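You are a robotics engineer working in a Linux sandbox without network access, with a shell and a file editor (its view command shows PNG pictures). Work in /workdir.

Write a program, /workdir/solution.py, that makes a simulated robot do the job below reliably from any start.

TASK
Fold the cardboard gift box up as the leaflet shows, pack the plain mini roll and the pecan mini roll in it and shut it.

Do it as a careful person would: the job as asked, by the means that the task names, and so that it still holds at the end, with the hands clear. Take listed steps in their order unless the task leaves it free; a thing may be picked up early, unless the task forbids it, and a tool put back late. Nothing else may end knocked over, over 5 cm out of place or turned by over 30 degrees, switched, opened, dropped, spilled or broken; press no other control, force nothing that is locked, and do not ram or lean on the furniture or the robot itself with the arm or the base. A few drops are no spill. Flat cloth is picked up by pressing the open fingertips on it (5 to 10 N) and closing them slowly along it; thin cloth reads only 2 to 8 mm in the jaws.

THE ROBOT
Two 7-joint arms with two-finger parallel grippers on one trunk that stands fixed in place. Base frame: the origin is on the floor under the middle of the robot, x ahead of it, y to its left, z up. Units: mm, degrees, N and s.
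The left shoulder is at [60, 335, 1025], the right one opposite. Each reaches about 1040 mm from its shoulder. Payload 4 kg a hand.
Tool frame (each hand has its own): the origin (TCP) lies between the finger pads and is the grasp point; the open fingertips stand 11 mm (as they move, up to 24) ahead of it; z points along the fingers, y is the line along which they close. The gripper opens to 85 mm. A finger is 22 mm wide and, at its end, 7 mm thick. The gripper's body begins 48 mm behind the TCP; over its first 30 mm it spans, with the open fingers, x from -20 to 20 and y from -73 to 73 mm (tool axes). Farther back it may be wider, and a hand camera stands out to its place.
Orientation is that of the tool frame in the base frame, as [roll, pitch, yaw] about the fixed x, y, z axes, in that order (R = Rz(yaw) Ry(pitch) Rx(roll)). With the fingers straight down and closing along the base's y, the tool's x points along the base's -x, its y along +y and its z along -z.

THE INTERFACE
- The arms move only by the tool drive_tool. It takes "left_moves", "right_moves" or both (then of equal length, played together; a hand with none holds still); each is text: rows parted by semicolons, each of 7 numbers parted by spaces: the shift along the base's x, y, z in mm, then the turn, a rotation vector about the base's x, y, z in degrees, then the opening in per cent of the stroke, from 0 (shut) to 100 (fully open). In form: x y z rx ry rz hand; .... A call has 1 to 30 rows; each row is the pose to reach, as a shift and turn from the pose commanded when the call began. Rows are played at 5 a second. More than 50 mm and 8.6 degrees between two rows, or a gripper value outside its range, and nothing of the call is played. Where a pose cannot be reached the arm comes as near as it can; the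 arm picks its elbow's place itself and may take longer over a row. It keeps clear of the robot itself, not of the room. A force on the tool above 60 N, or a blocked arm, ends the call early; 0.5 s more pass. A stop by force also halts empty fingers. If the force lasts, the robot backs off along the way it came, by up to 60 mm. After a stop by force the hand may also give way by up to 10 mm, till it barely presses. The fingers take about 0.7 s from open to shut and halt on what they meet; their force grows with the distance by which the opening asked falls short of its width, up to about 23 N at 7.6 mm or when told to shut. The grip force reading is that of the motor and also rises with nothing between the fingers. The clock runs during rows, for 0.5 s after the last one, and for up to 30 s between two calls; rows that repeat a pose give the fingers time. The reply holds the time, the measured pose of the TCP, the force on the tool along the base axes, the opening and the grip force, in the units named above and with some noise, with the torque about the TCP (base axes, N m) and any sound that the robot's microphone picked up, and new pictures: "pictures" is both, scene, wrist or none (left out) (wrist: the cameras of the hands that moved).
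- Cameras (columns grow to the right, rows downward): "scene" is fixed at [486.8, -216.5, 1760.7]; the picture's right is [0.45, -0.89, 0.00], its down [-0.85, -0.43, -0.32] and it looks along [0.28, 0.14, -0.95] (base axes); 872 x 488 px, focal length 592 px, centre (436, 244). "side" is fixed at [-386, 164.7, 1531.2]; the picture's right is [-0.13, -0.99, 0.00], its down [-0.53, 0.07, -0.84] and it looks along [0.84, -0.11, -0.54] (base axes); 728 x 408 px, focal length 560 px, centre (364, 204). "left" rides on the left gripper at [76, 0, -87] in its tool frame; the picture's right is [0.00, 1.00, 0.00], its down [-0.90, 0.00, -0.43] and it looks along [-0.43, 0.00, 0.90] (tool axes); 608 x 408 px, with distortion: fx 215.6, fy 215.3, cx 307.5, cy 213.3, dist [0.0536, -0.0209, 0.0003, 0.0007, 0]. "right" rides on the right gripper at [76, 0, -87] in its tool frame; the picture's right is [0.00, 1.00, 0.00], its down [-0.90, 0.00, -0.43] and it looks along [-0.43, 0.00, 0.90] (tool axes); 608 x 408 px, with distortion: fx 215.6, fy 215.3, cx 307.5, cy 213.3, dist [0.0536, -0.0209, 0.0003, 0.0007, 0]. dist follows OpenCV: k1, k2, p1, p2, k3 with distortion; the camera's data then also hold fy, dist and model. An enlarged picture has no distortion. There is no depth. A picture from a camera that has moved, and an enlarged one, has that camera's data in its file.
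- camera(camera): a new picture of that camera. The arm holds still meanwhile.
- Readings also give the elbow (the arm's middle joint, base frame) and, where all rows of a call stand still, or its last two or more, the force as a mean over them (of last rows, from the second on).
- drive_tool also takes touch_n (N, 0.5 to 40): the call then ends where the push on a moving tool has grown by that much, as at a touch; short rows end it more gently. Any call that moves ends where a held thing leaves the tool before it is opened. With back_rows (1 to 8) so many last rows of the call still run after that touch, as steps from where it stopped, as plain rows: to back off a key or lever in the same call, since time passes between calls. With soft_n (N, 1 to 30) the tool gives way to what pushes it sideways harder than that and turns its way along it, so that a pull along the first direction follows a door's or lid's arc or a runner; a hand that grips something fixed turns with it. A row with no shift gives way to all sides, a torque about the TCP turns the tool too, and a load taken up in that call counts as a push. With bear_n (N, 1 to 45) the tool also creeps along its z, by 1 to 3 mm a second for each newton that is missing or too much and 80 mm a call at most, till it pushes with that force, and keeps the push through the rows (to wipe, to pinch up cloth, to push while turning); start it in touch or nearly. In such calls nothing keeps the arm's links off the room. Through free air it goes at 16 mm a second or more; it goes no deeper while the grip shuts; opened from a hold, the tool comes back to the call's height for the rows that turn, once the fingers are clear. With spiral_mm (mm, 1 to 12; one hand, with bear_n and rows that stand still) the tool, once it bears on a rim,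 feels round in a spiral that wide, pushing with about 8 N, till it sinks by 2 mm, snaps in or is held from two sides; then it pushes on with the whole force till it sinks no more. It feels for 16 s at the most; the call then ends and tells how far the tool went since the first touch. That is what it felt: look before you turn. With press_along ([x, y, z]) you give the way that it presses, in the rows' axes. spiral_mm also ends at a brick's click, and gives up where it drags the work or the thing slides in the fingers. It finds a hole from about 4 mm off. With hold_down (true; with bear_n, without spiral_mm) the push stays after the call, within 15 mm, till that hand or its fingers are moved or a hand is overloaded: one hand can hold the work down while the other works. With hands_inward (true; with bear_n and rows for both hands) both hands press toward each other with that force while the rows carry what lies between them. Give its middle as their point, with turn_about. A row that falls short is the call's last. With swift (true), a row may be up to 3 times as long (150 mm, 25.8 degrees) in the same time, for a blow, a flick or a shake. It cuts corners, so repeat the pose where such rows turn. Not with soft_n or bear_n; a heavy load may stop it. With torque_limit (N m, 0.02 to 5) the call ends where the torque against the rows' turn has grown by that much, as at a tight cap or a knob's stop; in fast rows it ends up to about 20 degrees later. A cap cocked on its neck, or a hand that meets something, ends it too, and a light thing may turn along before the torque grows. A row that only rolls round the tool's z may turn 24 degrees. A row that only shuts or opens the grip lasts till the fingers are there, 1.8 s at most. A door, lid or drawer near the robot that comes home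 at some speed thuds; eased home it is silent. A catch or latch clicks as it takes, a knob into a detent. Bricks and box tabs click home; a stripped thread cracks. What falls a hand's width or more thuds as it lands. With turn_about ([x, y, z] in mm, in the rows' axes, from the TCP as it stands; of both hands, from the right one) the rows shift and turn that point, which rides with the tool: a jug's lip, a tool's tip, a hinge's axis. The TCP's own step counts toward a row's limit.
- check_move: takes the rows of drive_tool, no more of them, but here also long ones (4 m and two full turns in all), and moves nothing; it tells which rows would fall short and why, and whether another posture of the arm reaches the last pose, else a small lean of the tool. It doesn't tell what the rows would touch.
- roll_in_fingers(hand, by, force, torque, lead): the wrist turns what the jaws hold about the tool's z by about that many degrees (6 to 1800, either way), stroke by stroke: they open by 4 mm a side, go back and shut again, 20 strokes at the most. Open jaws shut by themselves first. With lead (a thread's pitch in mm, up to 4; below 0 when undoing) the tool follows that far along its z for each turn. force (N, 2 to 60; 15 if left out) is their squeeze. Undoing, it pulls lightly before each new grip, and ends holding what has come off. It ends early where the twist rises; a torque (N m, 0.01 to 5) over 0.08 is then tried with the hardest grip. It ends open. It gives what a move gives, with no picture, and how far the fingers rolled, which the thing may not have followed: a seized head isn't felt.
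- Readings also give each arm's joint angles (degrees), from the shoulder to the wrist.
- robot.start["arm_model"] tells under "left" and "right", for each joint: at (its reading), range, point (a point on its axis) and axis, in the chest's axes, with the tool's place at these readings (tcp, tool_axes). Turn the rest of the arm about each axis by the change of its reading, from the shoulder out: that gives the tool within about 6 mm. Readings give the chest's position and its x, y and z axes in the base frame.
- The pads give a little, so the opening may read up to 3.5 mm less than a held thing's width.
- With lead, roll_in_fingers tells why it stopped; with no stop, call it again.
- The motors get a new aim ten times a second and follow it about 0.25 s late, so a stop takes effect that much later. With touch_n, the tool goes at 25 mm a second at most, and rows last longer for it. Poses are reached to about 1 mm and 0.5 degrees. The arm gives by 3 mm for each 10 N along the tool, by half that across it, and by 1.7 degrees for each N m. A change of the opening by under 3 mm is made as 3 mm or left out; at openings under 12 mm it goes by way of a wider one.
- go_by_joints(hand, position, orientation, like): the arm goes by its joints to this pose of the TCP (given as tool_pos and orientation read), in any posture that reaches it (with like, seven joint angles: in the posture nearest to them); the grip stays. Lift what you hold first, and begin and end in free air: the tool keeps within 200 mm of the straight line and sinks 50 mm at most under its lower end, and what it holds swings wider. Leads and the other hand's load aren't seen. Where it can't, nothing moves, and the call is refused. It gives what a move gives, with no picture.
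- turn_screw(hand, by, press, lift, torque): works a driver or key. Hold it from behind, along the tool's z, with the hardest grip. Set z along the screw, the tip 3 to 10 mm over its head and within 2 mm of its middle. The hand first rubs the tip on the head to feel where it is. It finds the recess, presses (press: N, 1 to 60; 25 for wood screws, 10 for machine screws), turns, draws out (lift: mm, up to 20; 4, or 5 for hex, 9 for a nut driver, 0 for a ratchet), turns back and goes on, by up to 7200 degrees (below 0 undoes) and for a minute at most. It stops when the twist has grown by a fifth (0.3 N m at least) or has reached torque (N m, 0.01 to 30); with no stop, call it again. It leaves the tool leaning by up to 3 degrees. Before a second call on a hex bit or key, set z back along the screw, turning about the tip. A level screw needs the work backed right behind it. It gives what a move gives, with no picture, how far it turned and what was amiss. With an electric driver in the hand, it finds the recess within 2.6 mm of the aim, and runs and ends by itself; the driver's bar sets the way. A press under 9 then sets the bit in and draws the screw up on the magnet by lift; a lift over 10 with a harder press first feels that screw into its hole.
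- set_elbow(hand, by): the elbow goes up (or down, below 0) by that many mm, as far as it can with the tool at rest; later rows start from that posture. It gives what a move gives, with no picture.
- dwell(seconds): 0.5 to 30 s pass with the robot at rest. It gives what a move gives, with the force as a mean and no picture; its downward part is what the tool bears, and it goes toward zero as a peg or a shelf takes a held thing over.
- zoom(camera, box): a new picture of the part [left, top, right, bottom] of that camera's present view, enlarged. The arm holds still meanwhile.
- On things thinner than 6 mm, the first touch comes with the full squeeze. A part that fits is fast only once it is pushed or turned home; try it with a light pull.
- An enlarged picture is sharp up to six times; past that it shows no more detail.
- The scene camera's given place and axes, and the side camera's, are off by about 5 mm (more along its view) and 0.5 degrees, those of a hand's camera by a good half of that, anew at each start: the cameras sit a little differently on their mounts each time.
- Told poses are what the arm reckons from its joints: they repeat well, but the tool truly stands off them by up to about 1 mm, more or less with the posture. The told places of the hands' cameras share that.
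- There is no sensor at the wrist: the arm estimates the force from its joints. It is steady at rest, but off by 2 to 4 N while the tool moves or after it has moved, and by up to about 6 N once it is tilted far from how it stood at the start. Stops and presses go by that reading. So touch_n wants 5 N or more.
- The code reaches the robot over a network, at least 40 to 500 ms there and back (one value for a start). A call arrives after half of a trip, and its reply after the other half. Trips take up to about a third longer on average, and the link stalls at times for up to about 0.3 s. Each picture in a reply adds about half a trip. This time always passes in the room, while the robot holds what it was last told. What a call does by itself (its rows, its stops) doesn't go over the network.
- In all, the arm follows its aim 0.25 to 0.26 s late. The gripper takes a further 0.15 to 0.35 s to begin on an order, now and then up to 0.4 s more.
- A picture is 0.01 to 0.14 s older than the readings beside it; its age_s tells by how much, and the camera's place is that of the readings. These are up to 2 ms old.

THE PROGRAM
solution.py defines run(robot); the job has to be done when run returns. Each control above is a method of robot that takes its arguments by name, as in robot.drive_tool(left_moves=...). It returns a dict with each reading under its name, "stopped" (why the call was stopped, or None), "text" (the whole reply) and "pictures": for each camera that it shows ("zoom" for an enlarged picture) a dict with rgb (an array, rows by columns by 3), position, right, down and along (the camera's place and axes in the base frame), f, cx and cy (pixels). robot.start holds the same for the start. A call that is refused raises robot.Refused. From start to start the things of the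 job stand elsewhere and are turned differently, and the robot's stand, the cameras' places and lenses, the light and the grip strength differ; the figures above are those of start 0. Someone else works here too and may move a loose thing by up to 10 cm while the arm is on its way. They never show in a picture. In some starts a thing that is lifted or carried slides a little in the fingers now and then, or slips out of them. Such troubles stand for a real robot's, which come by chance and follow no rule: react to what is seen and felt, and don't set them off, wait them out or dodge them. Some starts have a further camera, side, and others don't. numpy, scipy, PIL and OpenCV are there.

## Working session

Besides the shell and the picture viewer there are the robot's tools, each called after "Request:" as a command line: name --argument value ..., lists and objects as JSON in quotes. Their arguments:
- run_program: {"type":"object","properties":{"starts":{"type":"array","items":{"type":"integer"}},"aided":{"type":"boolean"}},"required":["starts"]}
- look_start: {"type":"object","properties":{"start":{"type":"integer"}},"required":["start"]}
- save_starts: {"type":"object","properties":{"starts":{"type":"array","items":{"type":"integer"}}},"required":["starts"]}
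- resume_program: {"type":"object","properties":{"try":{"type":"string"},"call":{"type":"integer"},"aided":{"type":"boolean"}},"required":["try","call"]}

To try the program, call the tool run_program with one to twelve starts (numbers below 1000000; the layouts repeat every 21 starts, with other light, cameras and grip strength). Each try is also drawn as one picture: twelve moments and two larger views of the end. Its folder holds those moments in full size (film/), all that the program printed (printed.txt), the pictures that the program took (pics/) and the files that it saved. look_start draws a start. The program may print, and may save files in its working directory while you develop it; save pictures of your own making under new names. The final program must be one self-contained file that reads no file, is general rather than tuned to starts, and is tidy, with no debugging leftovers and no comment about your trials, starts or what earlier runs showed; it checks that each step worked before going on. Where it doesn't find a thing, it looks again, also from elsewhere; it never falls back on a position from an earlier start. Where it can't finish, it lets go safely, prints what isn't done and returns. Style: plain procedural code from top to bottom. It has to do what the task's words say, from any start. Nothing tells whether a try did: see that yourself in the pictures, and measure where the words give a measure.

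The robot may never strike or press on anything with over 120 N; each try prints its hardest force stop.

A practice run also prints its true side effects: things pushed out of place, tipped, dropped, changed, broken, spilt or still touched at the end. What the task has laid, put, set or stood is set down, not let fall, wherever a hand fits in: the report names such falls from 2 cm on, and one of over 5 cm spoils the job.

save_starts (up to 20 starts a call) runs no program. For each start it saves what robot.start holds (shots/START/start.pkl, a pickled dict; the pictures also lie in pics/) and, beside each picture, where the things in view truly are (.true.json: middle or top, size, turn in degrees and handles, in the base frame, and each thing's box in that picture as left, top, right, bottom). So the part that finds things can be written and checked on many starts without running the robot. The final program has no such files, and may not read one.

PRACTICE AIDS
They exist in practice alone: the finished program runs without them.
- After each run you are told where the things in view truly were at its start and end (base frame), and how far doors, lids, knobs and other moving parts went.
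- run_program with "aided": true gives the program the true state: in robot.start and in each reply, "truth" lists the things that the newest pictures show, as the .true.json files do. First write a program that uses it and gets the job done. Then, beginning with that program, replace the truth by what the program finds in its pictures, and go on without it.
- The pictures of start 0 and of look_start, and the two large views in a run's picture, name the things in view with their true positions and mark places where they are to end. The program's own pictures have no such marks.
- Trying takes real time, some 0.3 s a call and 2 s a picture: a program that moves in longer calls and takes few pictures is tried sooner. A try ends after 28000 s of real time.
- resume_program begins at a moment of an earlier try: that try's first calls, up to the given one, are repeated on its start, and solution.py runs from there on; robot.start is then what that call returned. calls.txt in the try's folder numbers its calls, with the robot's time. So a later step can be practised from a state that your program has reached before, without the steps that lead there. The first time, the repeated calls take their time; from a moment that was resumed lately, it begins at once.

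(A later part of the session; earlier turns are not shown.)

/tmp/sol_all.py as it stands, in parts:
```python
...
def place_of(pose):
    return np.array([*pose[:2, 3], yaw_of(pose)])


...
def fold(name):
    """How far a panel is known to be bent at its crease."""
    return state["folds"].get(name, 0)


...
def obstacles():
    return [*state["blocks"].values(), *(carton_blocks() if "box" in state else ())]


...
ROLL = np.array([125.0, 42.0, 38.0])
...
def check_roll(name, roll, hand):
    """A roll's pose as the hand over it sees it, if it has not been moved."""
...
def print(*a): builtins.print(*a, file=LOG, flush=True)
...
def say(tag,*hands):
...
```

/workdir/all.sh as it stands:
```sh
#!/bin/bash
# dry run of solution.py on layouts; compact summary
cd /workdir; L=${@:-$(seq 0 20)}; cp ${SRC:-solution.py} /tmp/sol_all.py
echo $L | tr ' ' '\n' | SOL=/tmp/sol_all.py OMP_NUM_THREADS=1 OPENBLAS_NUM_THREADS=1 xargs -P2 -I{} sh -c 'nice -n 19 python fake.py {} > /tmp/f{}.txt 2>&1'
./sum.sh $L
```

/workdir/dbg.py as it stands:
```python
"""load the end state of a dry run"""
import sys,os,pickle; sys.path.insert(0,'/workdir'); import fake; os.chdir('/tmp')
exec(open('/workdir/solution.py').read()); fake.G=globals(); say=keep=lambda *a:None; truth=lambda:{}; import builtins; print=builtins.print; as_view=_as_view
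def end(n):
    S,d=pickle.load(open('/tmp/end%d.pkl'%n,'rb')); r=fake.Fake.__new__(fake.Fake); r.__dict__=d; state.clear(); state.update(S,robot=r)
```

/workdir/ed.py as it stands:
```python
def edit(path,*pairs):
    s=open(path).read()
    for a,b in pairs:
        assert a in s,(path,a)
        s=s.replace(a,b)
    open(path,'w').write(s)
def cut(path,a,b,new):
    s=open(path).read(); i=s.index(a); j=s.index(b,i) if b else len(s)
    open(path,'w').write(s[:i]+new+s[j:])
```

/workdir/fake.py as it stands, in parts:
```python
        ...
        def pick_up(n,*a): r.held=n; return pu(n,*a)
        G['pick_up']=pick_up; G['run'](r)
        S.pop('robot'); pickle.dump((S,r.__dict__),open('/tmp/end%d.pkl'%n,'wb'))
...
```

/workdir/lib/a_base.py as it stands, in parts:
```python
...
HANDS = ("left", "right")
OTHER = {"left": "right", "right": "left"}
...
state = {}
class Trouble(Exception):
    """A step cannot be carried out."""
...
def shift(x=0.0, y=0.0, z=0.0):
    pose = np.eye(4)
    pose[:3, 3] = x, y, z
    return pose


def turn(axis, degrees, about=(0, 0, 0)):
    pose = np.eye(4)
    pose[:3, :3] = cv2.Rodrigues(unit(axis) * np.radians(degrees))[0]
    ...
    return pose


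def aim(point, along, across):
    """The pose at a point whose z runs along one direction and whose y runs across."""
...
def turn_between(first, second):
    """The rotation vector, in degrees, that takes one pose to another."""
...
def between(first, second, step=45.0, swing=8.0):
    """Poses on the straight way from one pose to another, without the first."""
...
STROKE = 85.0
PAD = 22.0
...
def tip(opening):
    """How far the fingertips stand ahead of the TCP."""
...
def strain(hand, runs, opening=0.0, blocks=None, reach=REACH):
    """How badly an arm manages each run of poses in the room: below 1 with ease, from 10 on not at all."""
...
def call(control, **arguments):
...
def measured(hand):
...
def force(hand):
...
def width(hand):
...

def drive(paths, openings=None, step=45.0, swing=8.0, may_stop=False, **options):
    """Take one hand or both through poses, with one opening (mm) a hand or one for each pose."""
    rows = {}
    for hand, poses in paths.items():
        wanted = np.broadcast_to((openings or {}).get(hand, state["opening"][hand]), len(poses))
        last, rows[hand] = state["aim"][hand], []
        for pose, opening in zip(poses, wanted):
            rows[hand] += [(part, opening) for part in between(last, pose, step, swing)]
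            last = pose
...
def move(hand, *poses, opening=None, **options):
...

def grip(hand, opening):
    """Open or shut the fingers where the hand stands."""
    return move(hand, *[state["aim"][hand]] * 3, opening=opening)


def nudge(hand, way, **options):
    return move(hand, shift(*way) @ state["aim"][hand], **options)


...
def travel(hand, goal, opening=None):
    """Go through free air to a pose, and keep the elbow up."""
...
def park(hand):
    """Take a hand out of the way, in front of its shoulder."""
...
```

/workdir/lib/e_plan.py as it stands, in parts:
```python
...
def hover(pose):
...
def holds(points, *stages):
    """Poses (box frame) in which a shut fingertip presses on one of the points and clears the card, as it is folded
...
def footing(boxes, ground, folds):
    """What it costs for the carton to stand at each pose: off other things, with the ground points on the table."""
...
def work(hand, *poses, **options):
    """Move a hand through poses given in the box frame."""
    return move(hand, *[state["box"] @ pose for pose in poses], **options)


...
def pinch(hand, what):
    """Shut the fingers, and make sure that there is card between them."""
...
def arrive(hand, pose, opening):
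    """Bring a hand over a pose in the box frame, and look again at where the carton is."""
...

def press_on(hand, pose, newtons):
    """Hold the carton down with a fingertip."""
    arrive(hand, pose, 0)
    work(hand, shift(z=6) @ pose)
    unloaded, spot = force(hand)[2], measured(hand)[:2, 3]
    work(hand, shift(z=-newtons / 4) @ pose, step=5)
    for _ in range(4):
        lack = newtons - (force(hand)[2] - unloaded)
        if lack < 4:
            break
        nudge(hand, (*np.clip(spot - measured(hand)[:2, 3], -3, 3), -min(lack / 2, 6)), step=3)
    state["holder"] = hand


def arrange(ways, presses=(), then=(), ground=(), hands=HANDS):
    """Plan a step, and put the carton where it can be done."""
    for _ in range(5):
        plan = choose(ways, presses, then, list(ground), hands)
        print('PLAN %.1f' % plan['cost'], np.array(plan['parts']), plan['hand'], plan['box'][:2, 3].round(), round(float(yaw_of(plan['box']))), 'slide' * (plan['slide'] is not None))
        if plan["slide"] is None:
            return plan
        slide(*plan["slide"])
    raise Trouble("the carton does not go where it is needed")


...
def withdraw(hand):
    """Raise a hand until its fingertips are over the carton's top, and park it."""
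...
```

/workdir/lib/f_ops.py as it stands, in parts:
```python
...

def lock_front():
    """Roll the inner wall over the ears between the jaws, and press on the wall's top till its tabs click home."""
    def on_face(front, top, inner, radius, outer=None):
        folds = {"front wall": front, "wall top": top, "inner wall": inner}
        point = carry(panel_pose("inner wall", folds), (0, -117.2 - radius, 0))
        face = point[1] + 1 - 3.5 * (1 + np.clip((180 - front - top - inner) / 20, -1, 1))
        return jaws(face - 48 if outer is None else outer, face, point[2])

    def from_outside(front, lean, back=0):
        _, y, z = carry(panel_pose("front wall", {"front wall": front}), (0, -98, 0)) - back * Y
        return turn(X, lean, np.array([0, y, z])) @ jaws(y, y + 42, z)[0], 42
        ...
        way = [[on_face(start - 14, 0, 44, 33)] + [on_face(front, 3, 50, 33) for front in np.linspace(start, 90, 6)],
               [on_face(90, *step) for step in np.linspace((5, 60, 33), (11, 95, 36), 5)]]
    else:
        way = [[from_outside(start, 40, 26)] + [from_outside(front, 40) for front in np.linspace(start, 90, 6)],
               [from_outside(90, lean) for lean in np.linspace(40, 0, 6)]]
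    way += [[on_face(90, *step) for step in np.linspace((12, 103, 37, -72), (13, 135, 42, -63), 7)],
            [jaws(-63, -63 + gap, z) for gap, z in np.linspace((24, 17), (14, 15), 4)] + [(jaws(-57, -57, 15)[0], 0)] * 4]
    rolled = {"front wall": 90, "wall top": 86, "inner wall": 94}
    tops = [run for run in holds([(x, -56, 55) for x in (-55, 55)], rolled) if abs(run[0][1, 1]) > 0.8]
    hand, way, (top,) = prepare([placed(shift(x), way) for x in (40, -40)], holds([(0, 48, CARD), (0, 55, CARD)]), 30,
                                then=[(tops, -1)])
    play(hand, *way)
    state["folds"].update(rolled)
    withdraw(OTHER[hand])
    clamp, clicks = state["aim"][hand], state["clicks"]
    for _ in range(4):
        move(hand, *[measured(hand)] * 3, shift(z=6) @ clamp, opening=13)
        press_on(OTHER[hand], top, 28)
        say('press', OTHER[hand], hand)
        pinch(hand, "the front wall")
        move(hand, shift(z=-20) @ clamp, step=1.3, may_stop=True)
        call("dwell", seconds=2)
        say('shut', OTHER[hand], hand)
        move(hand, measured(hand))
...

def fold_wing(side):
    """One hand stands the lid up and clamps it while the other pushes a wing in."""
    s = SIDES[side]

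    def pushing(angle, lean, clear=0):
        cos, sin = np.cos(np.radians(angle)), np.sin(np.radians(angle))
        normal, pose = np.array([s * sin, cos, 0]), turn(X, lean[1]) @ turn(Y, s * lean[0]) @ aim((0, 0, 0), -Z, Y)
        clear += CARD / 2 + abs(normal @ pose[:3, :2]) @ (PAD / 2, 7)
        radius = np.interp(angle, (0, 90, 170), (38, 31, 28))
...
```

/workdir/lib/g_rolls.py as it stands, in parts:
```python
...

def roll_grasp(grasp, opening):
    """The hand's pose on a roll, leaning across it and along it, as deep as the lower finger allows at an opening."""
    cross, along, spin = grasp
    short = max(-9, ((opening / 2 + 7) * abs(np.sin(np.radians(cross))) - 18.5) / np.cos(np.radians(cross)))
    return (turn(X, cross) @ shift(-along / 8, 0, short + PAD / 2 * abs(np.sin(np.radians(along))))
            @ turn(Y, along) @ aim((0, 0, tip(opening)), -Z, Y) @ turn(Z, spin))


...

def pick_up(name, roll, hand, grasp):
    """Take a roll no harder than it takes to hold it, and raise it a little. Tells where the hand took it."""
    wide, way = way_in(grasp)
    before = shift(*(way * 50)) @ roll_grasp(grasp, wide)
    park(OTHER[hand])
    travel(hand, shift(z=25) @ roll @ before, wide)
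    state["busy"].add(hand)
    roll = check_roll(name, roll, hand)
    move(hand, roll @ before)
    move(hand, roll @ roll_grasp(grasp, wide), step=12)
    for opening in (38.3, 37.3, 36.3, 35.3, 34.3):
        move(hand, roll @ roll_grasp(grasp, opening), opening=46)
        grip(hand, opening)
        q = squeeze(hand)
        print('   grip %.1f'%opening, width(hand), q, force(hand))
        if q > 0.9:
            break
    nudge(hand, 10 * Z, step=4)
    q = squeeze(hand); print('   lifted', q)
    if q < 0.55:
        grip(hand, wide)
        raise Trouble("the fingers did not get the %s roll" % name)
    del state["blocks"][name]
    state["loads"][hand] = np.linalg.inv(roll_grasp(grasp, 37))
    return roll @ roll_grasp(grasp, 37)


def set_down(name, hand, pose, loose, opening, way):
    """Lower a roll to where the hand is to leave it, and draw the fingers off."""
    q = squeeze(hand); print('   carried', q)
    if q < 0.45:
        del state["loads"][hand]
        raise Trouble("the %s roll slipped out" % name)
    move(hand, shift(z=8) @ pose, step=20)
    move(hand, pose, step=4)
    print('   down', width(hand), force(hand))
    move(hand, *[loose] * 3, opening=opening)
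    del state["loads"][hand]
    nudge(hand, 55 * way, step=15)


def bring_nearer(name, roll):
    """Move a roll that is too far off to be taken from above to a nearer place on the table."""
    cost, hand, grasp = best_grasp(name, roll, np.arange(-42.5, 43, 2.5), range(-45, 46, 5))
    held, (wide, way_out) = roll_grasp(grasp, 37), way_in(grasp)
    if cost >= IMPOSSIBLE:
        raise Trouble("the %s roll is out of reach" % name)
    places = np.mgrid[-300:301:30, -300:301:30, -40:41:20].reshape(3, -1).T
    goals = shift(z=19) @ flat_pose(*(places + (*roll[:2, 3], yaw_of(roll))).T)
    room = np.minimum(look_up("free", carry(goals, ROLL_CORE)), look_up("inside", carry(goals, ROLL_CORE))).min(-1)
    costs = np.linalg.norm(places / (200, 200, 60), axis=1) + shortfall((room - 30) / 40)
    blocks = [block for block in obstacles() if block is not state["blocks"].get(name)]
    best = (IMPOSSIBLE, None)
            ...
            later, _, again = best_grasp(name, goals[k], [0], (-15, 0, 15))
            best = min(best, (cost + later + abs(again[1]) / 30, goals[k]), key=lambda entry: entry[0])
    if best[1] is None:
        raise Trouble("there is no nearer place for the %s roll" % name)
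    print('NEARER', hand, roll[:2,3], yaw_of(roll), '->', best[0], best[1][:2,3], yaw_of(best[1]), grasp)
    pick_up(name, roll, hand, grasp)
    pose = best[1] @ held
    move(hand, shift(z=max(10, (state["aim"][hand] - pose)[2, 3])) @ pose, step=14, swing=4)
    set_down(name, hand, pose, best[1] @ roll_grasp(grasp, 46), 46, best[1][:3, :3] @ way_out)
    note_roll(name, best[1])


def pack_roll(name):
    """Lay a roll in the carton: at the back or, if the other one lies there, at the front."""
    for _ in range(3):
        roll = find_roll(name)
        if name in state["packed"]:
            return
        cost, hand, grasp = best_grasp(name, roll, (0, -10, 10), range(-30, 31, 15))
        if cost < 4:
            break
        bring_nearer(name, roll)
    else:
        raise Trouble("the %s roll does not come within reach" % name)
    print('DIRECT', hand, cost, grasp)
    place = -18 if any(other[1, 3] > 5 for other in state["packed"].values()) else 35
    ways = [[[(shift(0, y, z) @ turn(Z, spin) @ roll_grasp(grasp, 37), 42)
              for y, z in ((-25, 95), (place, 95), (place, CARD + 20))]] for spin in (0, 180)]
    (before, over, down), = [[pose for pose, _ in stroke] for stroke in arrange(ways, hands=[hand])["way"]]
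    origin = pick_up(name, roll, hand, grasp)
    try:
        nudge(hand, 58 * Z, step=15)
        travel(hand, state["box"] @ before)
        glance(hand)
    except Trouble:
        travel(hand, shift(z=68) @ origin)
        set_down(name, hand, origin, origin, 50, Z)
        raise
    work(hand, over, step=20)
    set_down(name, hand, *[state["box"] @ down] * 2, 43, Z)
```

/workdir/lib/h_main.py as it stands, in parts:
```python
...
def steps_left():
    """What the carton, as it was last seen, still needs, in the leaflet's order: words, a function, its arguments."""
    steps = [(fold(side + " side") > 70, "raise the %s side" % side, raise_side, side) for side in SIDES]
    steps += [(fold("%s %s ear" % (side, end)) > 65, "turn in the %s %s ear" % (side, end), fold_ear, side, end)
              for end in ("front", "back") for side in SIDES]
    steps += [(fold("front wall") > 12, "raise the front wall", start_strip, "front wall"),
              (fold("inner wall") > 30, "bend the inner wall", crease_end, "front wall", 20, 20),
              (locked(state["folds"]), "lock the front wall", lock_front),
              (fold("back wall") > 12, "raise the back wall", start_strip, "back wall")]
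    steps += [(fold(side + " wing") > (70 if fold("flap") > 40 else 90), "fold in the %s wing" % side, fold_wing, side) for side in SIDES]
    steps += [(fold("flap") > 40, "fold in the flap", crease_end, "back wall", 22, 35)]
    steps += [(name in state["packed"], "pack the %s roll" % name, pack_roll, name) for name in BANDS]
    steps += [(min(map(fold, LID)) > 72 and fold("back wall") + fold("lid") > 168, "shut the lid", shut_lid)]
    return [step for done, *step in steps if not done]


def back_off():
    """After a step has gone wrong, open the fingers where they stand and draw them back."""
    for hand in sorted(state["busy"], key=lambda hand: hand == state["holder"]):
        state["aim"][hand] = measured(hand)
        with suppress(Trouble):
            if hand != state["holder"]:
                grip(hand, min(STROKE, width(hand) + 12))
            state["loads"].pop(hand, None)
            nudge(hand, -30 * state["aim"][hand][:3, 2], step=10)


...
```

```bash
cd /workdir && python - <<'E'
from ed import *
cut('lib/a_base.py','def drive(paths','def grip(hand','''def move(hand, *poses, opening=None, step=45.0, swing=8.0, may_stop=False, **options):
    """Take a hand through poses, with one opening (mm) or one for each pose."""
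    goals = list(zip(poses, np.broadcast_to(state["opening"][hand] if opening is None else opening, len(poses))))
    while goals:
        start, rows = state["aim"][hand], []
        for (last, _), (pose, gap) in zip([(start, None), *goals], goals):
            rows += [(part, gap) for part in between(last, pose, step, swing)]
        text = ";".join(" ".join("%.2f" % n for n in (*(pose - start)[:3, 3], *turn_between(start, pose), gap / STROKE * 100))
                        for pose, gap in rows[:30])
        reply = call("drive_tool", pictures="none", **{hand + "_moves": text}, **options)
        stopped, short = reply["stopped"], "out of reach" in reply["text"]
        state["aim"][hand], state["opening"][hand] = rows[:30][-1]
        if stopped or short or "bear_n" in options:
            state["aim"][hand] = measured(hand)
        if stopped and state["holder"] == OTHER[hand]:
            press_again(OTHER[hand])
        brushed = re.match(r"stopped in row (\\d+).*left the tool", stopped or "")
        if short or stopped and not (brushed or may_stop):
            raise Trouble("a move ended early: %s" % (stopped or "out of reach"))
        if stopped and may_stop:
            return
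        goals = rows[int(brushed[1]):] or rows[-1:] if brushed else rows[30:]


def press_again(hand):
    """A stop takes the load off both hands: put it back on the one that was holding the work."""
    wanted, state["aim"][hand] = state["aim"][hand], measured(hand)
    if np.linalg.norm((wanted - state["aim"][hand])[:3, 3]) > 3:
        move(hand, wanted, step=5)


''')
edit('lib/a_base.py',('    return move(hand, *[state["aim"][hand]] * 3, opening=opening)','    move(hand, *[state["aim"][hand]] * 3, opening=opening)'),
 ('    return move(hand, shift(*way) @ state["aim"][hand], **options)','    move(hand, shift(*way) @ state["aim"][hand], **options)'))
edit('lib/e_plan.py',('    return move(hand, *[state["box"] @ pose','    move(hand, *[state["box"] @ pose'))
cut('lib/e_plan.py','def press_on(','def arrange(','''def press_on(hand, pose, newtons):
    """Hold the carton down with a fingertip. Tells whether it has found a footing."""
    arrive(hand, pose, 0)
    work(hand, shift(z=6) @ pose)
    unloaded, spot = force(hand)[2], measured(hand)[:2, 3]
    work(hand, shift(z=-newtons / 4) @ pose, step=5)
    for _ in range(4):
        lack = newtons - (force(hand)[2] - unloaded)
        if lack < 4:
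            break
        nudge(hand, (*np.clip(spot - measured(hand)[:2, 3], -3, 3), -min(lack / 2, 6)), step=3)
    state["holder"] = hand
    return force(hand)[2] - unloaded > 8


''')
edit('lib/f_ops.py',('''def lock_front():
    """Roll the inner wall over the ears between the jaws, and press on the wall's top till its tabs click home."""
''','''def seat_tabs(hand, top):
    """With one hand's jaws on the rolled-over wall and the other pressing on its top, push till both tabs click."""
    clamp, clicks = state["aim"][hand], state["clicks"]
    withdraw(OTHER[hand])
    for _ in range(5):
        move(hand, *[measured(hand)] * 3, shift(z=6) @ clamp, opening=13)
        if press_on(OTHER[hand], top, 28):
            say('press', OTHER[hand], hand)
            pinch(hand, "the front wall")
            move(hand, shift(z=-20) @ clamp, step=1.3, may_stop=True)
            call("dwell", seconds=2)
            say('shut', OTHER[hand], hand)
            move(hand, measured(hand))
        if state["clicks"] >= clicks + 2:
            return grip(hand, 30)
        say('again', OTHER[hand], hand)
        state["holder"] = None
        work(OTHER[hand], hover(top))
        pinch(hand, "the front wall")
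    raise Trouble("the tabs do not click home")


def lock_front():
    """Roll the inner wall over the ears between the jaws, and seat its tabs in the base."""
'''),('holds([(x, -56, 55) for','holds([(x, -59, 55) for'))
cut('lib/f_ops.py','''    withdraw(OTHER[hand])
    clamp, clicks = state["aim"][hand], state["clicks"]
    for _ in range(4)''','def fold_wing','''    try:
        seat_tabs(hand, top)
    except Trouble:
        state["folds"].update({"front wall": 50, "wall top": 36, "inner wall": 68})
        raise


''')
edit('lib/h_main.py',('(fold("inner wall") > 30, "bend','(fold("wall top") + fold("inner wall") > 30, "bend'),
 ('grip(hand, min(STROKE, width(hand) + 12))','grip(hand, np.clip(width(hand) + 12, 0 if hand in state["loads"] else 60, STROKE))'))
cut('lib/g_rolls.py','def roll_grasp(','def set_down(','''def roll_grasp(grasp, opening=37.0, depth=9.0):
    """The hand's pose on a roll, leaning across it and along it, as deep as the lower finger allows at an opening."""
    cross, along, spin = grasp
    short = max(-depth, ((opening / 2 + 7) * abs(np.sin(np.radians(cross))) - 18.5) / np.cos(np.radians(cross)))
    return (turn(X, cross) @ shift(-along / 8, 0, short + PAD / 2 * abs(np.sin(np.radians(along))))
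            @ turn(Y, along) @ aim((0, 0, tip(opening)), -Z, Y) @ turn(Z, spin))


def way_in(grasp):
    """The way (roll frame) from which the fingers come down on a roll."""
    return turn(X, grasp[0])[:3, 2]


ROCKING = np.array([turn(Y, degrees, 14 * Z) for degrees in (-4, 4)])


def best_grasp(name, roll, crosses, alongs):
    """The cost, the hand and the grasp with which a roll is best picked up."""
    blocks = [block for block in obstacles() if block is not state["blocks"].get(name)]
    grasps = list(itertools.product(crosses, alongs, (0, 180)))
    runs = np.array([[*roll_grasp(grasp, depth=12) @ ROCKING, shift(*(way_in(grasp) * 50)) @ roll_grasp(grasp)]
                     for grasp in grasps])
    costs = np.array([strain(hand, roll @ runs, 50, blocks, reach=731) for hand in HANDS])
    side, k = np.unravel_index(np.argmin(costs + abs(np.array(grasps)) @ (1 / 8, 1 / 30, 0)), costs.shape)
    return costs[side, k], HANDS[side], grasps[k]


def squeeze(hand):
    """The grip force, as a mean of a few readings."""
    return np.mean([call("dwell", seconds=0.5)[hand + "_grip_force"] for _ in range(3)])


def set_jaws(hand, opening):
    """Bring empty jaws to an opening that they keep when something soft spreads them.

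    They squeeze hard on whatever holds them wider than asked. So a little more is asked for once they are there,
    a change that is too small to be made.
    """
    grip(hand, opening)
    grip(hand, width(hand) + 1.1)


def pick_up(name, roll, hand, grasp, newtons):
    """Rock jaws that are slightly too narrow down over a roll, and raise it a little. Tells where the hand took it."""
    way, before = way_in(grasp), shift(*(way_in(grasp) * 50)) @ roll_grasp(grasp)
    opening = np.hypot(ROLL[1] * way[2], ROLL[2] * way[1]) - 5.7
    park(OTHER[hand])
    travel(hand, shift(z=25) @ roll @ before, 58)
    state["busy"].add(hand)
    for _ in range(4):
        roll = check_roll(name, roll, hand)
        move(hand, roll @ before)
        set_jaws(hand, opening)
        w0=width(hand); f0=force(hand)
        deep = roll_grasp(grasp, opening, 12)
        move(hand, roll @ shift(*(26 * way)) @ deep)
        move(hand, *[roll @ shift(*(far * way)) @ deep @ ROCKING[far % 2] for far in range(25, 0, -1)], roll @ deep, swing=8.5)
        print('   wedge %.1f'%opening, w0, width(hand), state['reply'][hand+'_grip_force'], force(hand)-f0)
        nudge(hand, 10 * Z, step=4)
        held = squeeze(hand); print('   lifted %.1f'%held, width(hand))
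        if held > newtons:
            del state["blocks"][name]
            state["loads"][hand] = np.linalg.inv(roll_grasp(grasp))
            return roll @ roll_grasp(grasp)
        nudge(hand, -7 * Z, step=4)
        grip(hand, 46)
        move(hand, roll @ before, shift(z=25) @ roll @ before, opening=[46, 58], step=20)
        opening -= min(2.4, (1.9 - held) / 0.55)
    raise Trouble("the fingers did not get the %s roll" % name)


''')
edit('lib/g_rolls.py',('held, (wide, way_out) = roll_grasp(grasp, 37), way_in(grasp)','held = roll_grasp(grasp)'),('@ way_out)','@ way_in(grasp))'),
 ('    pick_up(name, roll, hand, grasp)\n    pose','    pick_up(name, roll, hand, grasp, 0.8)\n    pose'),('origin = pick_up(name, roll, hand, grasp)','origin = pick_up(name, roll, hand, grasp, 1.25)'),
 ('roll_grasp(grasp, 37), 42)','roll_grasp(grasp), 42)'),('range(-45, 46, 5))','range(-50, 51, 5))'),("print('   carried', q)","print('   carried %.1f'%q)"))
E
./mk.sh; time ./all.sh 16 19; grep -E "NEARER|DIRECT|find|Could|Giving|PLAN" /tmp/f19.txt | tail -12;  grep -E "NEARER|DIRECT|find|Could|Giving" /tmp/f16.txt | tail -12
```

```text
16 slides 4 worst 3.1 calls 613 sim 1070 cpu 66.2 Could not lock the front wall: the tabs do not click home. Giving up: the hands cannot lock the front wall. Not done: lock the front wall; raise the back wall; 
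19 slides 7 worst 4.0 calls 665 sim 1176 cpu 74.9 Could not lock the front wall: the tabs do not click home. Giving up: the hands cannot lock the front wall. Not done: lock the front wall; raise the back wall; 
PLAN 0.0 [0. 0.] left [675. 200.] 0 
PLAN 5.0 [3.  0.  1.8] left [675. 175.] -135 slide
PLAN 1.8 [0.  0.  1.8] left [675. 176.] -135 
PLAN 3.6 [0.  0.  0.9 2.8] left [675. 177.] -135 
Could not lock the front wall: the tabs do not click home.
PLAN 3.0 [0.  0.  0.9 2. ] left [674. 183.] -135 
Could not lock the front wall: the tabs do not click home.
PLAN 3.1 [0.  0.  1.1 2. ] left [674. 188.] -135 
Could not lock the front wall: the tabs do not click home.
PLAN 3.3 [0.  0.  1.3 2. ] left [674. 194.] -135 
Could not lock the front wall: the tabs do not click home.
Giving up: the hands cannot lock the front wall. Not done: lock the front wall; raise the back wall; fold in the left wing; fold in the right wing; fold in the flap; pack the plain roll; pack the pecan roll; shut the lid.
Could not lock the front wall: the tabs do not click home.
Could not lock the front wall: the tabs do not click home.
Could not lock the front wall: the tabs do not click home.
Could not lock the front wall: the tabs do not click home.
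Giving up: the hands cannot lock the front wall. Not done: lock the front wall; raise the back wall; fold in the left wing; fold in the right wing; fold in the flap; pack the plain roll; pack the pecan roll; shut the lid.
real	1m15.223s
user	2m14.708s
sys	0m5.225s
```

```bash
cd /workdir && python - <<'E'
from ed import *
edit('fake.py',("        G['pick_up']=pick_up;","""        po=G['press_on']
        def press_on(*a): po(*a); S['clicks']+=2; return True
        G['press_on']=press_on
        G['pick_up']=pick_up;"""))
E
time ./all.sh 16 19; grep -E "NEARER|DIRECT|find|Could|Giving|PLAN" /tmp/f19.txt | tail -8;  grep -E "NEARER|DIRECT|find|Could|Giving" /tmp/f16.txt | tail -8
cat > /tmp/v.py <<'E'
exec(open('/workdir/dbg.py').read())
for n in (16,19):
    end(n); r=state['robot']
    print(n,place_of(state['box']),{k:place_of(v) for k,v in r.R.items()},state['leaflet'],r.table[:,:2].round(),list(state['blocks']))
E
python /tmp/v.py; ls shots/16/pics shots/19/pics
```

```text
16 slides 4 worst 3.1 calls 476 sim 1014 cpu 71.4 Could not pack the pecan roll: the pecan roll is out of reach. Giving up: the hands cannot pack the pecan roll. Not done: pack the pecan roll; shut the lid. 
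19 slides 11 worst 5.1 calls 518 sim 1076 cpu 97.1 Could not pack the plain roll: there is no place where the hands can do this. Giving up: the hands cannot pack the plain roll. Not done: pack the plain roll; pack the pecan roll; 
Could not pack the plain roll: there is no place where the hands can do this.
  find plain [ 659. -273.   98.] 767.0 None
DIRECT right 0.0 (0, 0, 0)
Could not pack the plain roll: there is no place where the hands can do this.
  find plain [ 659. -273.   98.] 767.0 None
DIRECT right 0.0 (0, 0, 0)
Could not pack the plain roll: there is no place where the hands can do this.
Giving up: the hands cannot pack the plain roll. Not done: pack the plain roll; pack the pecan roll; shut the lid.
Could not pack the pecan roll: the pecan roll is out of reach.
  find pecan [992.  24.  85.] 767.0 None
Could not pack the pecan roll: the pecan roll is out of reach.
  find pecan [992.  24.  85.] 767.0 None
Could not pack the pecan roll: the pecan roll is out of reach.
  find pecan [992.  24.  85.] 767.0 None
Could not pack the pecan roll: the pecan roll is out of reach.
Giving up: the hands cannot pack the pecan roll. Not done: pack the pecan roll; shut the lid.
16 [472.7 148.9 -45.7] {'plain': array([500., 176., 135.]), 'pecan': array([992.,  24.,  85.])} [815. 368.  47.] [[ 135.  355.]
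 [ 995. -505.]
 [1498.   -3.]
 [ 638.  857.]] ['mast', ('wall', 2), ('wall', 3), ('leaflet', 66), ('leaflet', 132), ('leaflet', 198), ('leaflet', 265), 'pecan']
19 [676.1 148.4  44.2] {'plain': array([ 659., -273.,   98.]), 'pecan': array([ 636., -115.,   98.])} [1126.   62.  180.] [[ 545. -545.]
 [1250. -545.]
 [1250.  650.]
 [ 545.  650.]] ['mast', ('wall', 0), ('wall', 2), ('wall', 3), ('leaflet', 66), ('leaflet', 132), ('leaflet', 198), ('leaflet', 265), 'plain', 'pecan']
shots/16/pics:
000_left.json
000_left.png
000_left.true.json
000_right.json
000_right.png
000_right.true.json
000_scene.json
000_scene.png
000_scene.true.json
000_side.json
000_side.png
000_side.true.json

shots/19/pics:
000_left.json
000_left.png
000_left.true.json
000_right.json
000_right.png
000_right.true.json
000_scene.json
000_scene.png
000_scene.true.json
000_side.json
000_side.png
000_side.true.json
real	1m37.555s
user	2m40.261s
sys	0m7.181s
```

```bash
cd /workdir && ls && wc -l lib/*.py && cat mk.sh all.sh sum.sh lg.sh
```

```text
all.sh
dbg.py
ed.py
fake.py
last.sh
lg.sh
lib
log.txt
mk.sh
my
old
pics
rec.py
runs
shots
solution.py
src
start0
sum.sh
t_cal.py
t_insp.py
t_model.py
t_roll.py
t_roll2.py
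t_rollcol.py
t_rollpics.py
t_room.py
  336 lib/a_base.py
   71 lib/b_box.py
  219 lib/c_room.py
  391 lib/d_sight.py
  271 lib/e_plan.py
  279 lib/f_ops.py
  148 lib/g_rolls.py
   66 lib/h_main.py
   92 lib/x_dev.py
 1873 total
#!/bin/bash
# usage: mk.sh [main.py] : development build
cd /workdir; cat lib/[a-w]_*.py lib/x_dev.py $1 > solution.py; python -m pyflakes solution.py 2>/dev/null | grep -v redefinition; python -c "import solution"
#!/bin/bash
# dry run of solution.py on layouts; compact summary
cd /workdir; L=${@:-$(seq 0 20)}; cp ${SRC:-solution.py} /tmp/sol_all.py
echo $L | tr ' ' '\n' | SOL=/tmp/sol_all.py OMP_NUM_THREADS=1 OPENBLAS_NUM_THREADS=1 xargs -P2 -I{} sh -c 'nice -n 19 python fake.py {} > /tmp/f{}.txt 2>&1'
./sum.sh $L
#!/bin/bash
for n in ${@:-$(seq 0 20)}; do echo "$n slides $(grep -c 'slide$' /tmp/f$n.txt) worst $(grep ^PLAN /tmp/f$n.txt | grep -v slide | cut -d' ' -f2 | sort -n | tail -1) $(tail -1 /tmp/f$n.txt | cut -d' ' -f3- | cut -c1-100) $(grep -E 'Could|Giving' /tmp/f$n.txt | cut -c1-100 | uniq | head -3 | tr '\n' ' ')"; done
#!/bin/bash
# lg.sh run 'from-regex' lines 'hide'
awk "/$2/{f=1} f" /workdir/runs/$1/log.txt | grep -Ev "${4:-^XX}" | head -${3:-40} | cut -c1-200
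```

```bash
cd /workdir && cat lib/a_base.py lib/b_box.py
```

```text
import itertools
import re
from collections import Counter
from contextlib import suppress

import cv2
import numpy as np
from scipy.optimize import least_squares
from scipy.spatial import cKDTree
from scipy.spatial.transform import Rotation

HANDS = ("left", "right")
OTHER = {"left": "right", "right": "left"}
X, Y, Z = np.eye(3)
TABLE = 740.0

# What is known of the robot and the room while the job runs.
state = {}


class Trouble(Exception):
    """A step cannot be carried out."""


# ---------------------------------------------------------------- poses (4 x 4 matrices)

def unit(vector):
    vector = np.asarray(vector, float)
    return vector / np.linalg.norm(vector)


def shift(x=0.0, y=0.0, z=0.0):
    pose = np.eye(4)
    pose[:3, 3] = x, y, z
    return pose


def turn(axis, degrees, about=(0, 0, 0)):
    pose = np.eye(4)
    pose[:3, :3] = cv2.Rodrigues(unit(axis) * np.radians(degrees))[0]
    pose[:3, 3] = about - pose[:3, :3] @ about
    return pose


def aim(point, along, across):
    """The pose at a point whose z runs along one direction and whose y runs across."""
    along = unit(along)
    across = unit(across - along * np.dot(across, along))
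    pose = shift(*point)
    pose[:3, :3] = np.column_stack([np.cross(across, along), across, along])
    return pose


def carry(pose, points):
    """Points taken along by a pose, or by each of several."""
    origin = pose[..., :3, 3] if pose.ndim == 2 else pose[..., None, :3, 3]
    return np.asarray(points, float) @ np.swapaxes(pose[..., :3, :3], -1, -2) + origin


def flat_pose(x, y, yaw):
    """The pose, or poses, of something that lies on the table."""
    x, y, yaw = np.broadcast_arrays(x, y, np.radians(yaw))
    pose = np.tile(shift(z=TABLE), (*x.shape, 1, 1))
    pose[..., 0, 0], pose[..., 0, 1], pose[..., 0, 3] = np.cos(yaw), -np.sin(yaw), x
    pose[..., 1, 0], pose[..., 1, 1], pose[..., 1, 3] = np.sin(yaw), np.cos(yaw), y
    return pose


def yaw_of(pose):
    return np.degrees(np.arctan2(pose[..., 1, 0], pose[..., 0, 0]))


def place_of(pose):
    return np.array([*pose[:2, 3], yaw_of(pose)])


def wrapped(degrees):
    return (degrees + 180) % 360 - 180


def turn_between(first, second):
    """The rotation vector, in degrees, that takes one pose to another."""
    return np.degrees(Rotation.from_matrix(second[:3, :3] @ first[:3, :3].T).as_rotvec())


def between(first, second, step=45.0, swing=8.0):
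    """Poses on the straight way from one pose to another, without the first."""
    way, spin = second[:3, 3] - first[:3, 3], turn_between(first, second)
    count = int(max(1, np.ceil(np.linalg.norm(way) / step), np.ceil(np.linalg.norm(spin) / swing)))
    parts = np.arange(1, count + 1)[:, None] / count
    poses = np.tile(first, (count, 1, 1))
    poses[:, :3, 3] += parts * way
    poses[:, :3, :3] = Rotation.from_rotvec(parts * np.radians(spin)).as_matrix() @ first[:3, :3]
    return list(poses)


# ---------------------------------------------------------------- the arms

UPPER_ARM, FOREARM, WRIST_TO_TCP = 420.8, 314.4, 309.5
SHOULDER = {"left": np.array([60.0, 335, 1025]), "right": np.array([60.0, -335, 1025])}
REACH = 724.0
STROKE = 85.0
PAD = 22.0
HALF_TURN = turn(Z, 180)
IMPOSSIBLE = 10.0

# Balls (x, y, z, radius in the tool frame) that cover a hand; the first six ride with the fingers.
HAND_BALLS = np.array([
    [0, 4, 8, 13], [0, -4, 8, 13], [0, 9, -20, 17], [0, -9, -20, 17], [0, 40, -56, 24], [0, -40, -56, 24],
    [0, 0, -62, 28], [0, 0, -98, 44], [0, 0, -138, 46], [0, 0, -180, 48], [0, 0, -225, 48],
    [0, 0, -270, 50], [0, 0, -310, 56], [79, 0, -97, 30], [45, 0, -118, 24], [63, 24, -152, 38],
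    [63, -24, -152, 38], [-50, 0, -102, 24]], float)
BALL_TRAVEL = np.array([.5, -.5, .5, -.5, .17, -.17] + [0] * 12)
RADII = np.concatenate([HAND_BALLS[:, 3], [70] * 4, [85], [75] * 5])


def tip(opening):
    """How far the fingertips stand ahead of the TCP."""
    return float(np.interp(opening, [0, 20, 40, 60, 70, 85], [24.3, 23.9, 22.0, 18.3, 15.8, 11.0]))


def posture(hand, poses):
    """With the elbow up: wrist, elbow, the wrist's distance, and the elbow's and wrist's angles."""
    wrist = poses[..., :3, 3] - WRIST_TO_TCP * poses[..., :3, 2]
    way = wrist - SHOULDER[hand]
    distance = np.linalg.norm(way, axis=-1, keepdims=True)
    way = way / distance
    span = np.clip(distance, 150, UPPER_ARM + FOREARM - 1)
    ahead = (UPPER_ARM ** 2 - FOREARM ** 2 + span ** 2) / (2 * span)
    side = np.cross(Z, way)
    side /= np.linalg.norm(side, axis=-1, keepdims=True)
    upper = ahead * way + np.sqrt(UPPER_ARM ** 2 - ahead ** 2) * np.cross(way, side)
    lower = (span * way - upper) / FOREARM
    local = np.stack([np.cross(side, lower), side, lower], -2) @ poses[..., :3, :3]
    angles = np.degrees([np.arccos(np.clip((upper * lower).sum(-1) / UPPER_ARM, -1, 1)),
                         np.arctan2(local[..., 1, 2], local[..., 0, 2]),
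                         np.arccos(np.clip(local[..., 2, 2], -1, 1)),
                         np.arctan2(-local[..., 2, 1], local[..., 2, 0])])
    return wrist, SHOULDER[hand] + upper, distance[..., 0], angles


def balls(hand, poses, opening=0.0, elbow=None):
    """For each pose, the centres of the balls that cover the whole arm."""
    wrist, raised = posture(hand, poses)[:2]
    wrist, elbow = wrist[..., None, :], (raised if elbow is None else elbow)[..., None, :]
    parts = np.arange(1, 6)[:, None] / 5
    return np.concatenate([carry(poses, HAND_BALLS[:, :3] + np.multiply.outer(opening, np.outer(BALL_TRAVEL, Y))),
                           wrist + parts * (elbow - wrist), elbow + parts * (SHOULDER[hand] - elbow)], -2)


def arm_gap(first, second):
    """The least room between each of the first balls' runs (last axes: pose, ball) and all the second."""
    radii = np.resize(RADII[:second.shape[-2]], second.size // 3)
    second = second.reshape(-1, 3)
    squares = (first ** 2).sum(-1)[..., None] + (second ** 2).sum(1) - 2 * first @ second.T
    return ((np.sqrt(np.maximum(squares, 0)) - radii).min(-1) - RADII[:first.shape[-2]]).min((-1, -2))


def block_gap(centres, block, radii=RADII):
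    """The least room between each run of balls and a block, given as its pose and its two corners."""
    pose, low, high = block
    local = (centres - pose[:3, 3]) @ pose[:3, :3]
    outside = np.maximum(np.maximum(low - local, local - high), 0)
    return (np.linalg.norm(outside, axis=-1) - radii).min((-1, -2))


def shortfall(spare):
    """The cost of a margin: nothing from 1 up, 10 and more once it is used up."""
    return np.where(spare >= 0, 3 * np.maximum(1 - spare, 0) ** 2, IMPOSSIBLE - spare)


def joint_strain(hand, runs, reach=REACH):
    """How near to its limits an arm comes in each run of poses."""
    distance, (elbow, twist, bend, roll) = posture(hand, runs)[2:]
    twist, roll = (abs(np.unwrap(angle, period=360)).max(-1) for angle in (twist, roll))
    return sum(map(shortfall, [(reach - distance.max(-1)) / 25, (140 - elbow.max(-1)) / 15, (150 - twist) / 30,
                               (116 - bend.max(-1)) / 12, (bend.min(-1) - 12) / 15, (174 - roll) / 20]))


def strain(hand, runs, opening=0.0, blocks=None, reach=REACH):
    """How badly an arm manages each run of poses in the room: below 1 with ease, from 10 on not at all."""
    runs = np.asarray(runs)
    centres = balls(hand, runs, opening)
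    gap = np.min([block_gap(centres, block) for block in blocks or state["blocks"].values()], 0)
    height = (centres[..., 4:, 2] - RADII[4:]).min((-1, -2)) - TABLE
    return joint_strain(hand, runs, reach) + shortfall((gap - 10) / 30) + shortfall(height / 8)


# ---------------------------------------------------------------- driving

def call(control, **arguments):
    reply = getattr(state["robot"], control)(**arguments)
    state["reply"].update(reply)
    state["clicks"] += sum(line.count("click") for line in reply["text"].splitlines() if line.startswith("heard"))
    return reply


def measured(hand):
    pose = shift(*state["reply"][hand + "_tool_pos"])
    pose[:3, :3] = Rotation.from_euler("xyz", state["reply"][hand + "_orientation"], degrees=True).as_matrix()
    return pose


def given(hand):
    """How far a hand has given way to its load."""
    return (measured(hand) - state["aim"][hand])[:3, 3]


def force(hand):
    return np.array(state["reply"][hand + "_contact_force"])


def width(hand):
    return state["reply"][hand + "_grip_width"]


def move(hand, *poses, opening=None, step=45.0, swing=8.0, may_stop=False, **options):
    """Take a hand through poses, with one opening (mm) or one for each pose."""
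    goals = list(zip(poses, np.broadcast_to(state["opening"][hand] if opening is None else opening, len(poses))))
    while goals:
        start, rows = state["aim"][hand], []
        for (last, _), (pose, gap) in zip([(start, None), *goals], goals):
            rows += [(part, gap) for part in between(last, pose, step, swing)]
        text = ";".join(" ".join("%.2f" % n for n in (*(pose - start)[:3, 3], *turn_between(start, pose), gap / STROKE * 100))
                        for pose, gap in rows[:30])
        reply = call("drive_tool", pictures="none", **{hand + "_moves": text}, **options)
        stopped, short = reply["stopped"], "out of reach" in reply["text"]
        state["aim"][hand], state["opening"][hand] = rows[:30][-1]
        if stopped or short or "bear_n" in options:
            state["aim"][hand] = measured(hand)
        if stopped and state["holder"] == OTHER[hand]:
            press_again(OTHER[hand])
        brushed = re.match(r"stopped in row (\d+).*left the tool", stopped or "")
        if short or stopped and not (brushed or may_stop):
            raise Trouble("a move ended early: %s" % (stopped or "out of reach"))
        if stopped and may_stop:
            return
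        goals = rows[int(brushed[1]):] or rows[-1:] if brushed else rows[30:]


def press_again(hand):
    """A stop takes the load off both hands: put it back on the one that was holding the work."""
    wanted, state["aim"][hand] = state["aim"][hand], measured(hand)
    if np.linalg.norm((wanted - state["aim"][hand])[:3, 3]) > 3:
        move(hand, wanted, step=5)


def grip(hand, opening):
    """Open or shut the fingers where the hand stands."""
    move(hand, *[state["aim"][hand]] * 3, opening=opening)


def nudge(hand, way, **options):
    move(hand, shift(*way) @ state["aim"][hand], **options)


def swing_over(hand, first, second):
    """Poses from one to another, rolled the way round that the wrist allows."""
    axis = np.cross(first[:3, 2], second[:3, 2]) + 1e-9 * X
    tilt = np.degrees(np.arccos(np.clip(first[:3, 2] @ second[:3, 2], -1, 1)))
    roll = yaw_of(np.linalg.inv(turn(axis, tilt) @ first) @ second)
    _, twist, bend, spin = posture(hand, np.array([first, second]))[3]
    change = spin[1] - spin[0] + (twist[1] - twist[0]) * np.cos(np.radians(bend.mean()))
    roll += 360 * np.round((change - roll) / 360)
    way = second[:3, 3] - first[:3, 3]
    count = int(max(1, np.ceil(np.linalg.norm(way) / 42), np.ceil(np.hypot(tilt, roll) / 7.8)))
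    poses = [turn(axis, tilt * k / count) @ first @ turn(Z, roll * k / count) for k in range(1, count + 1)]
    for k, pose in enumerate(poses, 1):
        pose[:3, 3] = first[:3, 3] + way * k / count
    return poses


def route(hand, goal, opening):
    """The best way through free air to a pose, and its cost."""
    start = state["aim"][hand]
    other = balls(OTHER[hand], state["aim"][OTHER[hand]], state["opening"][OTHER[hand]])
    blocks = obstacles()
    ends = balls(hand, np.array([start, goal]), opening)
    room = min(25.0, arm_gap(ends, other) / 2 - 3)
    floor = strain(hand, [[start], [goal]], opening, blocks).max()
    toward_shoulder = unit((SHOULDER[hand] - (start + goal)[:3, 3] / 2) * [1, 1, 0])
    sideways = np.cross(Z, toward_shoulder)
    best = (np.inf, None)
    for rise, back, aside in itertools.product((0, 70, 160, 260), (0, 100, 200), (0, 120, -120)):
        detour = rise * Z + back * toward_shoulder + aside * sideways
        if np.linalg.norm(detour) / 200 > best[0]:
            continue
        stops = [start, shift(*detour) @ start, shift(*detour) @ goal, goal] if detour.any() else [start, goal]
        poses = [pose for leg in zip(stops, stops[1:]) for pose in swing_over(hand, *leg)]
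        cost = np.linalg.norm(detour) / 200 + max(0, strain(hand, poses, opening, blocks) - floor)
        cost += shortfall((arm_gap(balls(hand, np.array(poses), opening), other) - room) / 50)
        if hand in state["loads"]:
            load = carry(np.array(poses) @ state["loads"][hand], ROLL_CORE)
            cost += shortfall((min(block_gap(load, block, 21) for block in blocks) - 4) / 12)
        best = min(best, (cost, poses), key=lambda entry: entry[0])
    return best


def travel(hand, goal, opening=None):
    """Go through free air to a pose, and keep the elbow up."""
    opening = state["opening"][hand] if opening is None else opening
    for _ in range(3):
        raise_elbow(hand)
        state["aim"][hand] = measured(hand)
        if abs(state["aim"][hand] - goal).max() < 1 and np.linalg.norm(turn_between(state["aim"][hand], goal)) < 1:
            return grip(hand, opening)
        cost, poses = route(hand, goal, max(opening, state["opening"][hand]))
        if cost >= 3 and OTHER[hand] not in state["busy"]:
            state["busy"].add(hand)
            park(OTHER[hand])
            state["busy"].discard(hand)
            cost, poses = route(hand, goal, max(opening, state["opening"][hand]))
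        if cost >= IMPOSSIBLE:
            break
        try:
            for first in range(0, len(poses), 10):
                move(hand, *poses[first:first + 10], opening=opening)
                raise_elbow(hand)
        except Trouble:
            continue
        state["aim"][hand] = measured(hand)
        return
    raise Trouble("no free way for the %s hand" % hand)


def raise_elbow(hand):
    lack = posture(hand, measured(hand))[1][2] - state["reply"][hand + "_elbow"][2]
    if lack > 8:
        call("set_elbow", hand=hand, by=float(lack))


def park(hand):
    """Take a hand out of the way, in front of its shoulder."""
    rest = aim(SHOULDER[hand] * [1, 1.17, 1] + (270, 0, 35), -Z, -Y)
    if np.linalg.norm((state["aim"][hand] - rest)[:3, 3]) > 5:
        travel(hand, rest)


# ---------------------------------------------------------------- the carton
# The box frame lies on the table under the middle of the base: x runs along the back wall, y towards the lid.

CARD = 3.0


def mirrored(half):
    return half + [(-x, y) for x, y in reversed(half)]


# Each panel: the panel it hangs on, a point of its crease, the way it extends, and its outline in the flat blank.
PANELS = {
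    "base": (None, None, None, mirrored([(84, -61.6), (84, 61.7)])),
    "front wall": ("base", (0, -61.6), -Y, mirrored([(85.5, -61.6), (85.5, -110.6)])),
    "wall top": ("front wall", (0, -110.6), -Y, mirrored([(82, -110.6), (82, -117.2)])),
    "inner wall": ("wall top", (0, -117.2), -Y, mirrored([(82, -117.2), (78.5, -164.7)])),
    "back wall": ("base", (0, 61.7), Y, mirrored([(84.5, 61.7), (84.5, 110.6)])),
    "lid": ("back wall", (0, 110.6), Y, mirrored([(80, 110.6), (80, 223.8)])),
    "flap": ("lid", (0, 223.8), Y, mirrored([(75, 223.8), (63.5, 264.8)])),
}
SIDES = {"left": -1, "right": 1}
for _name, _s in SIDES.items():
    PANELS[_name + " side"] = ("base", (84 * _s, 0), X * _s, [
        (x * _s, y) for x, y in [(84, -58.2), (133.3, -58.2), (133.3, 58.2), (84, 58.2)]])
    PANELS[_name + " front ear"] = (_name + " side", (109 * _s, -58.2), -Y, [
        (x * _s, y) for x, y in [(87, -58.2), (87, -118.4), (121, -118.4), (131.5, -98), (131.5, -58.2)]])
    PANELS[_name + " back ear"] = (_name + " side", (109 * _s, 58.2), Y, [
        (x * _s, y) for x, y in [(87, 58.2), (87, 115.2), (121, 115.2), (131.5, 95.5), (131.5, 58.2)]])
    PANELS[_name + " wing"] = ("lid", (79.5 * _s, 170), X * _s, [
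        (x * _s, y) for x, y in [(80, 118), (88, 119), (97.5, 124), (106, 135), (120.7, 159), (120.7, 201.5), (80, 217.5)]])
LID = ["back wall", "lid", "flap", "left wing", "right wing"]
TRAY = [name for name in PANELS if name not in LID]
MAST = {"mast": (np.eye(4), np.array([-100, -110, 0]), np.array([110, 110, 2000]))}


def fold(name):
    """How far a panel is known to be bent at its crease."""
    return state["folds"].get(name, 0)


def locked(folds):
    """Whether the front wall is rolled over the ears and holds the tray together."""
    return folds.get("front wall", 0) > 80 and folds.get("wall top", 0) > 60


def panel_pose(name, folds):
    """What takes a panel's points from the flat blank to their place in the box frame."""
    parent, crease, way, _ = PANELS[name]
    if parent is None:
        return np.eye(4)
    return panel_pose(parent, folds) @ turn(np.cross(way, Z), folds.get(name, 0), np.array([*crease, CARD / 2]))


def outline(name, folds, height=CARD / 2):
    return carry(panel_pose(name, folds), [(x, y, height) for x, y in PANELS[name][3]])


def carton_blocks():
    """Two blocks that hold the carton as it is folded now: one round the tray and one round the lid."""
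    parts = [np.concatenate([outline(name, state["folds"]) for name in names]) for names in (TRAY, LID)]
    return [(state["box"], corners.min(0) - [0, 0, 50], corners.max(0)) for corners in parts]


def carton_top():
    return max(high[2] for _, _, high in carton_blocks())


def obstacles():
    return [*state["blocks"].values(), *(carton_blocks() if "box" in state else ())]
```

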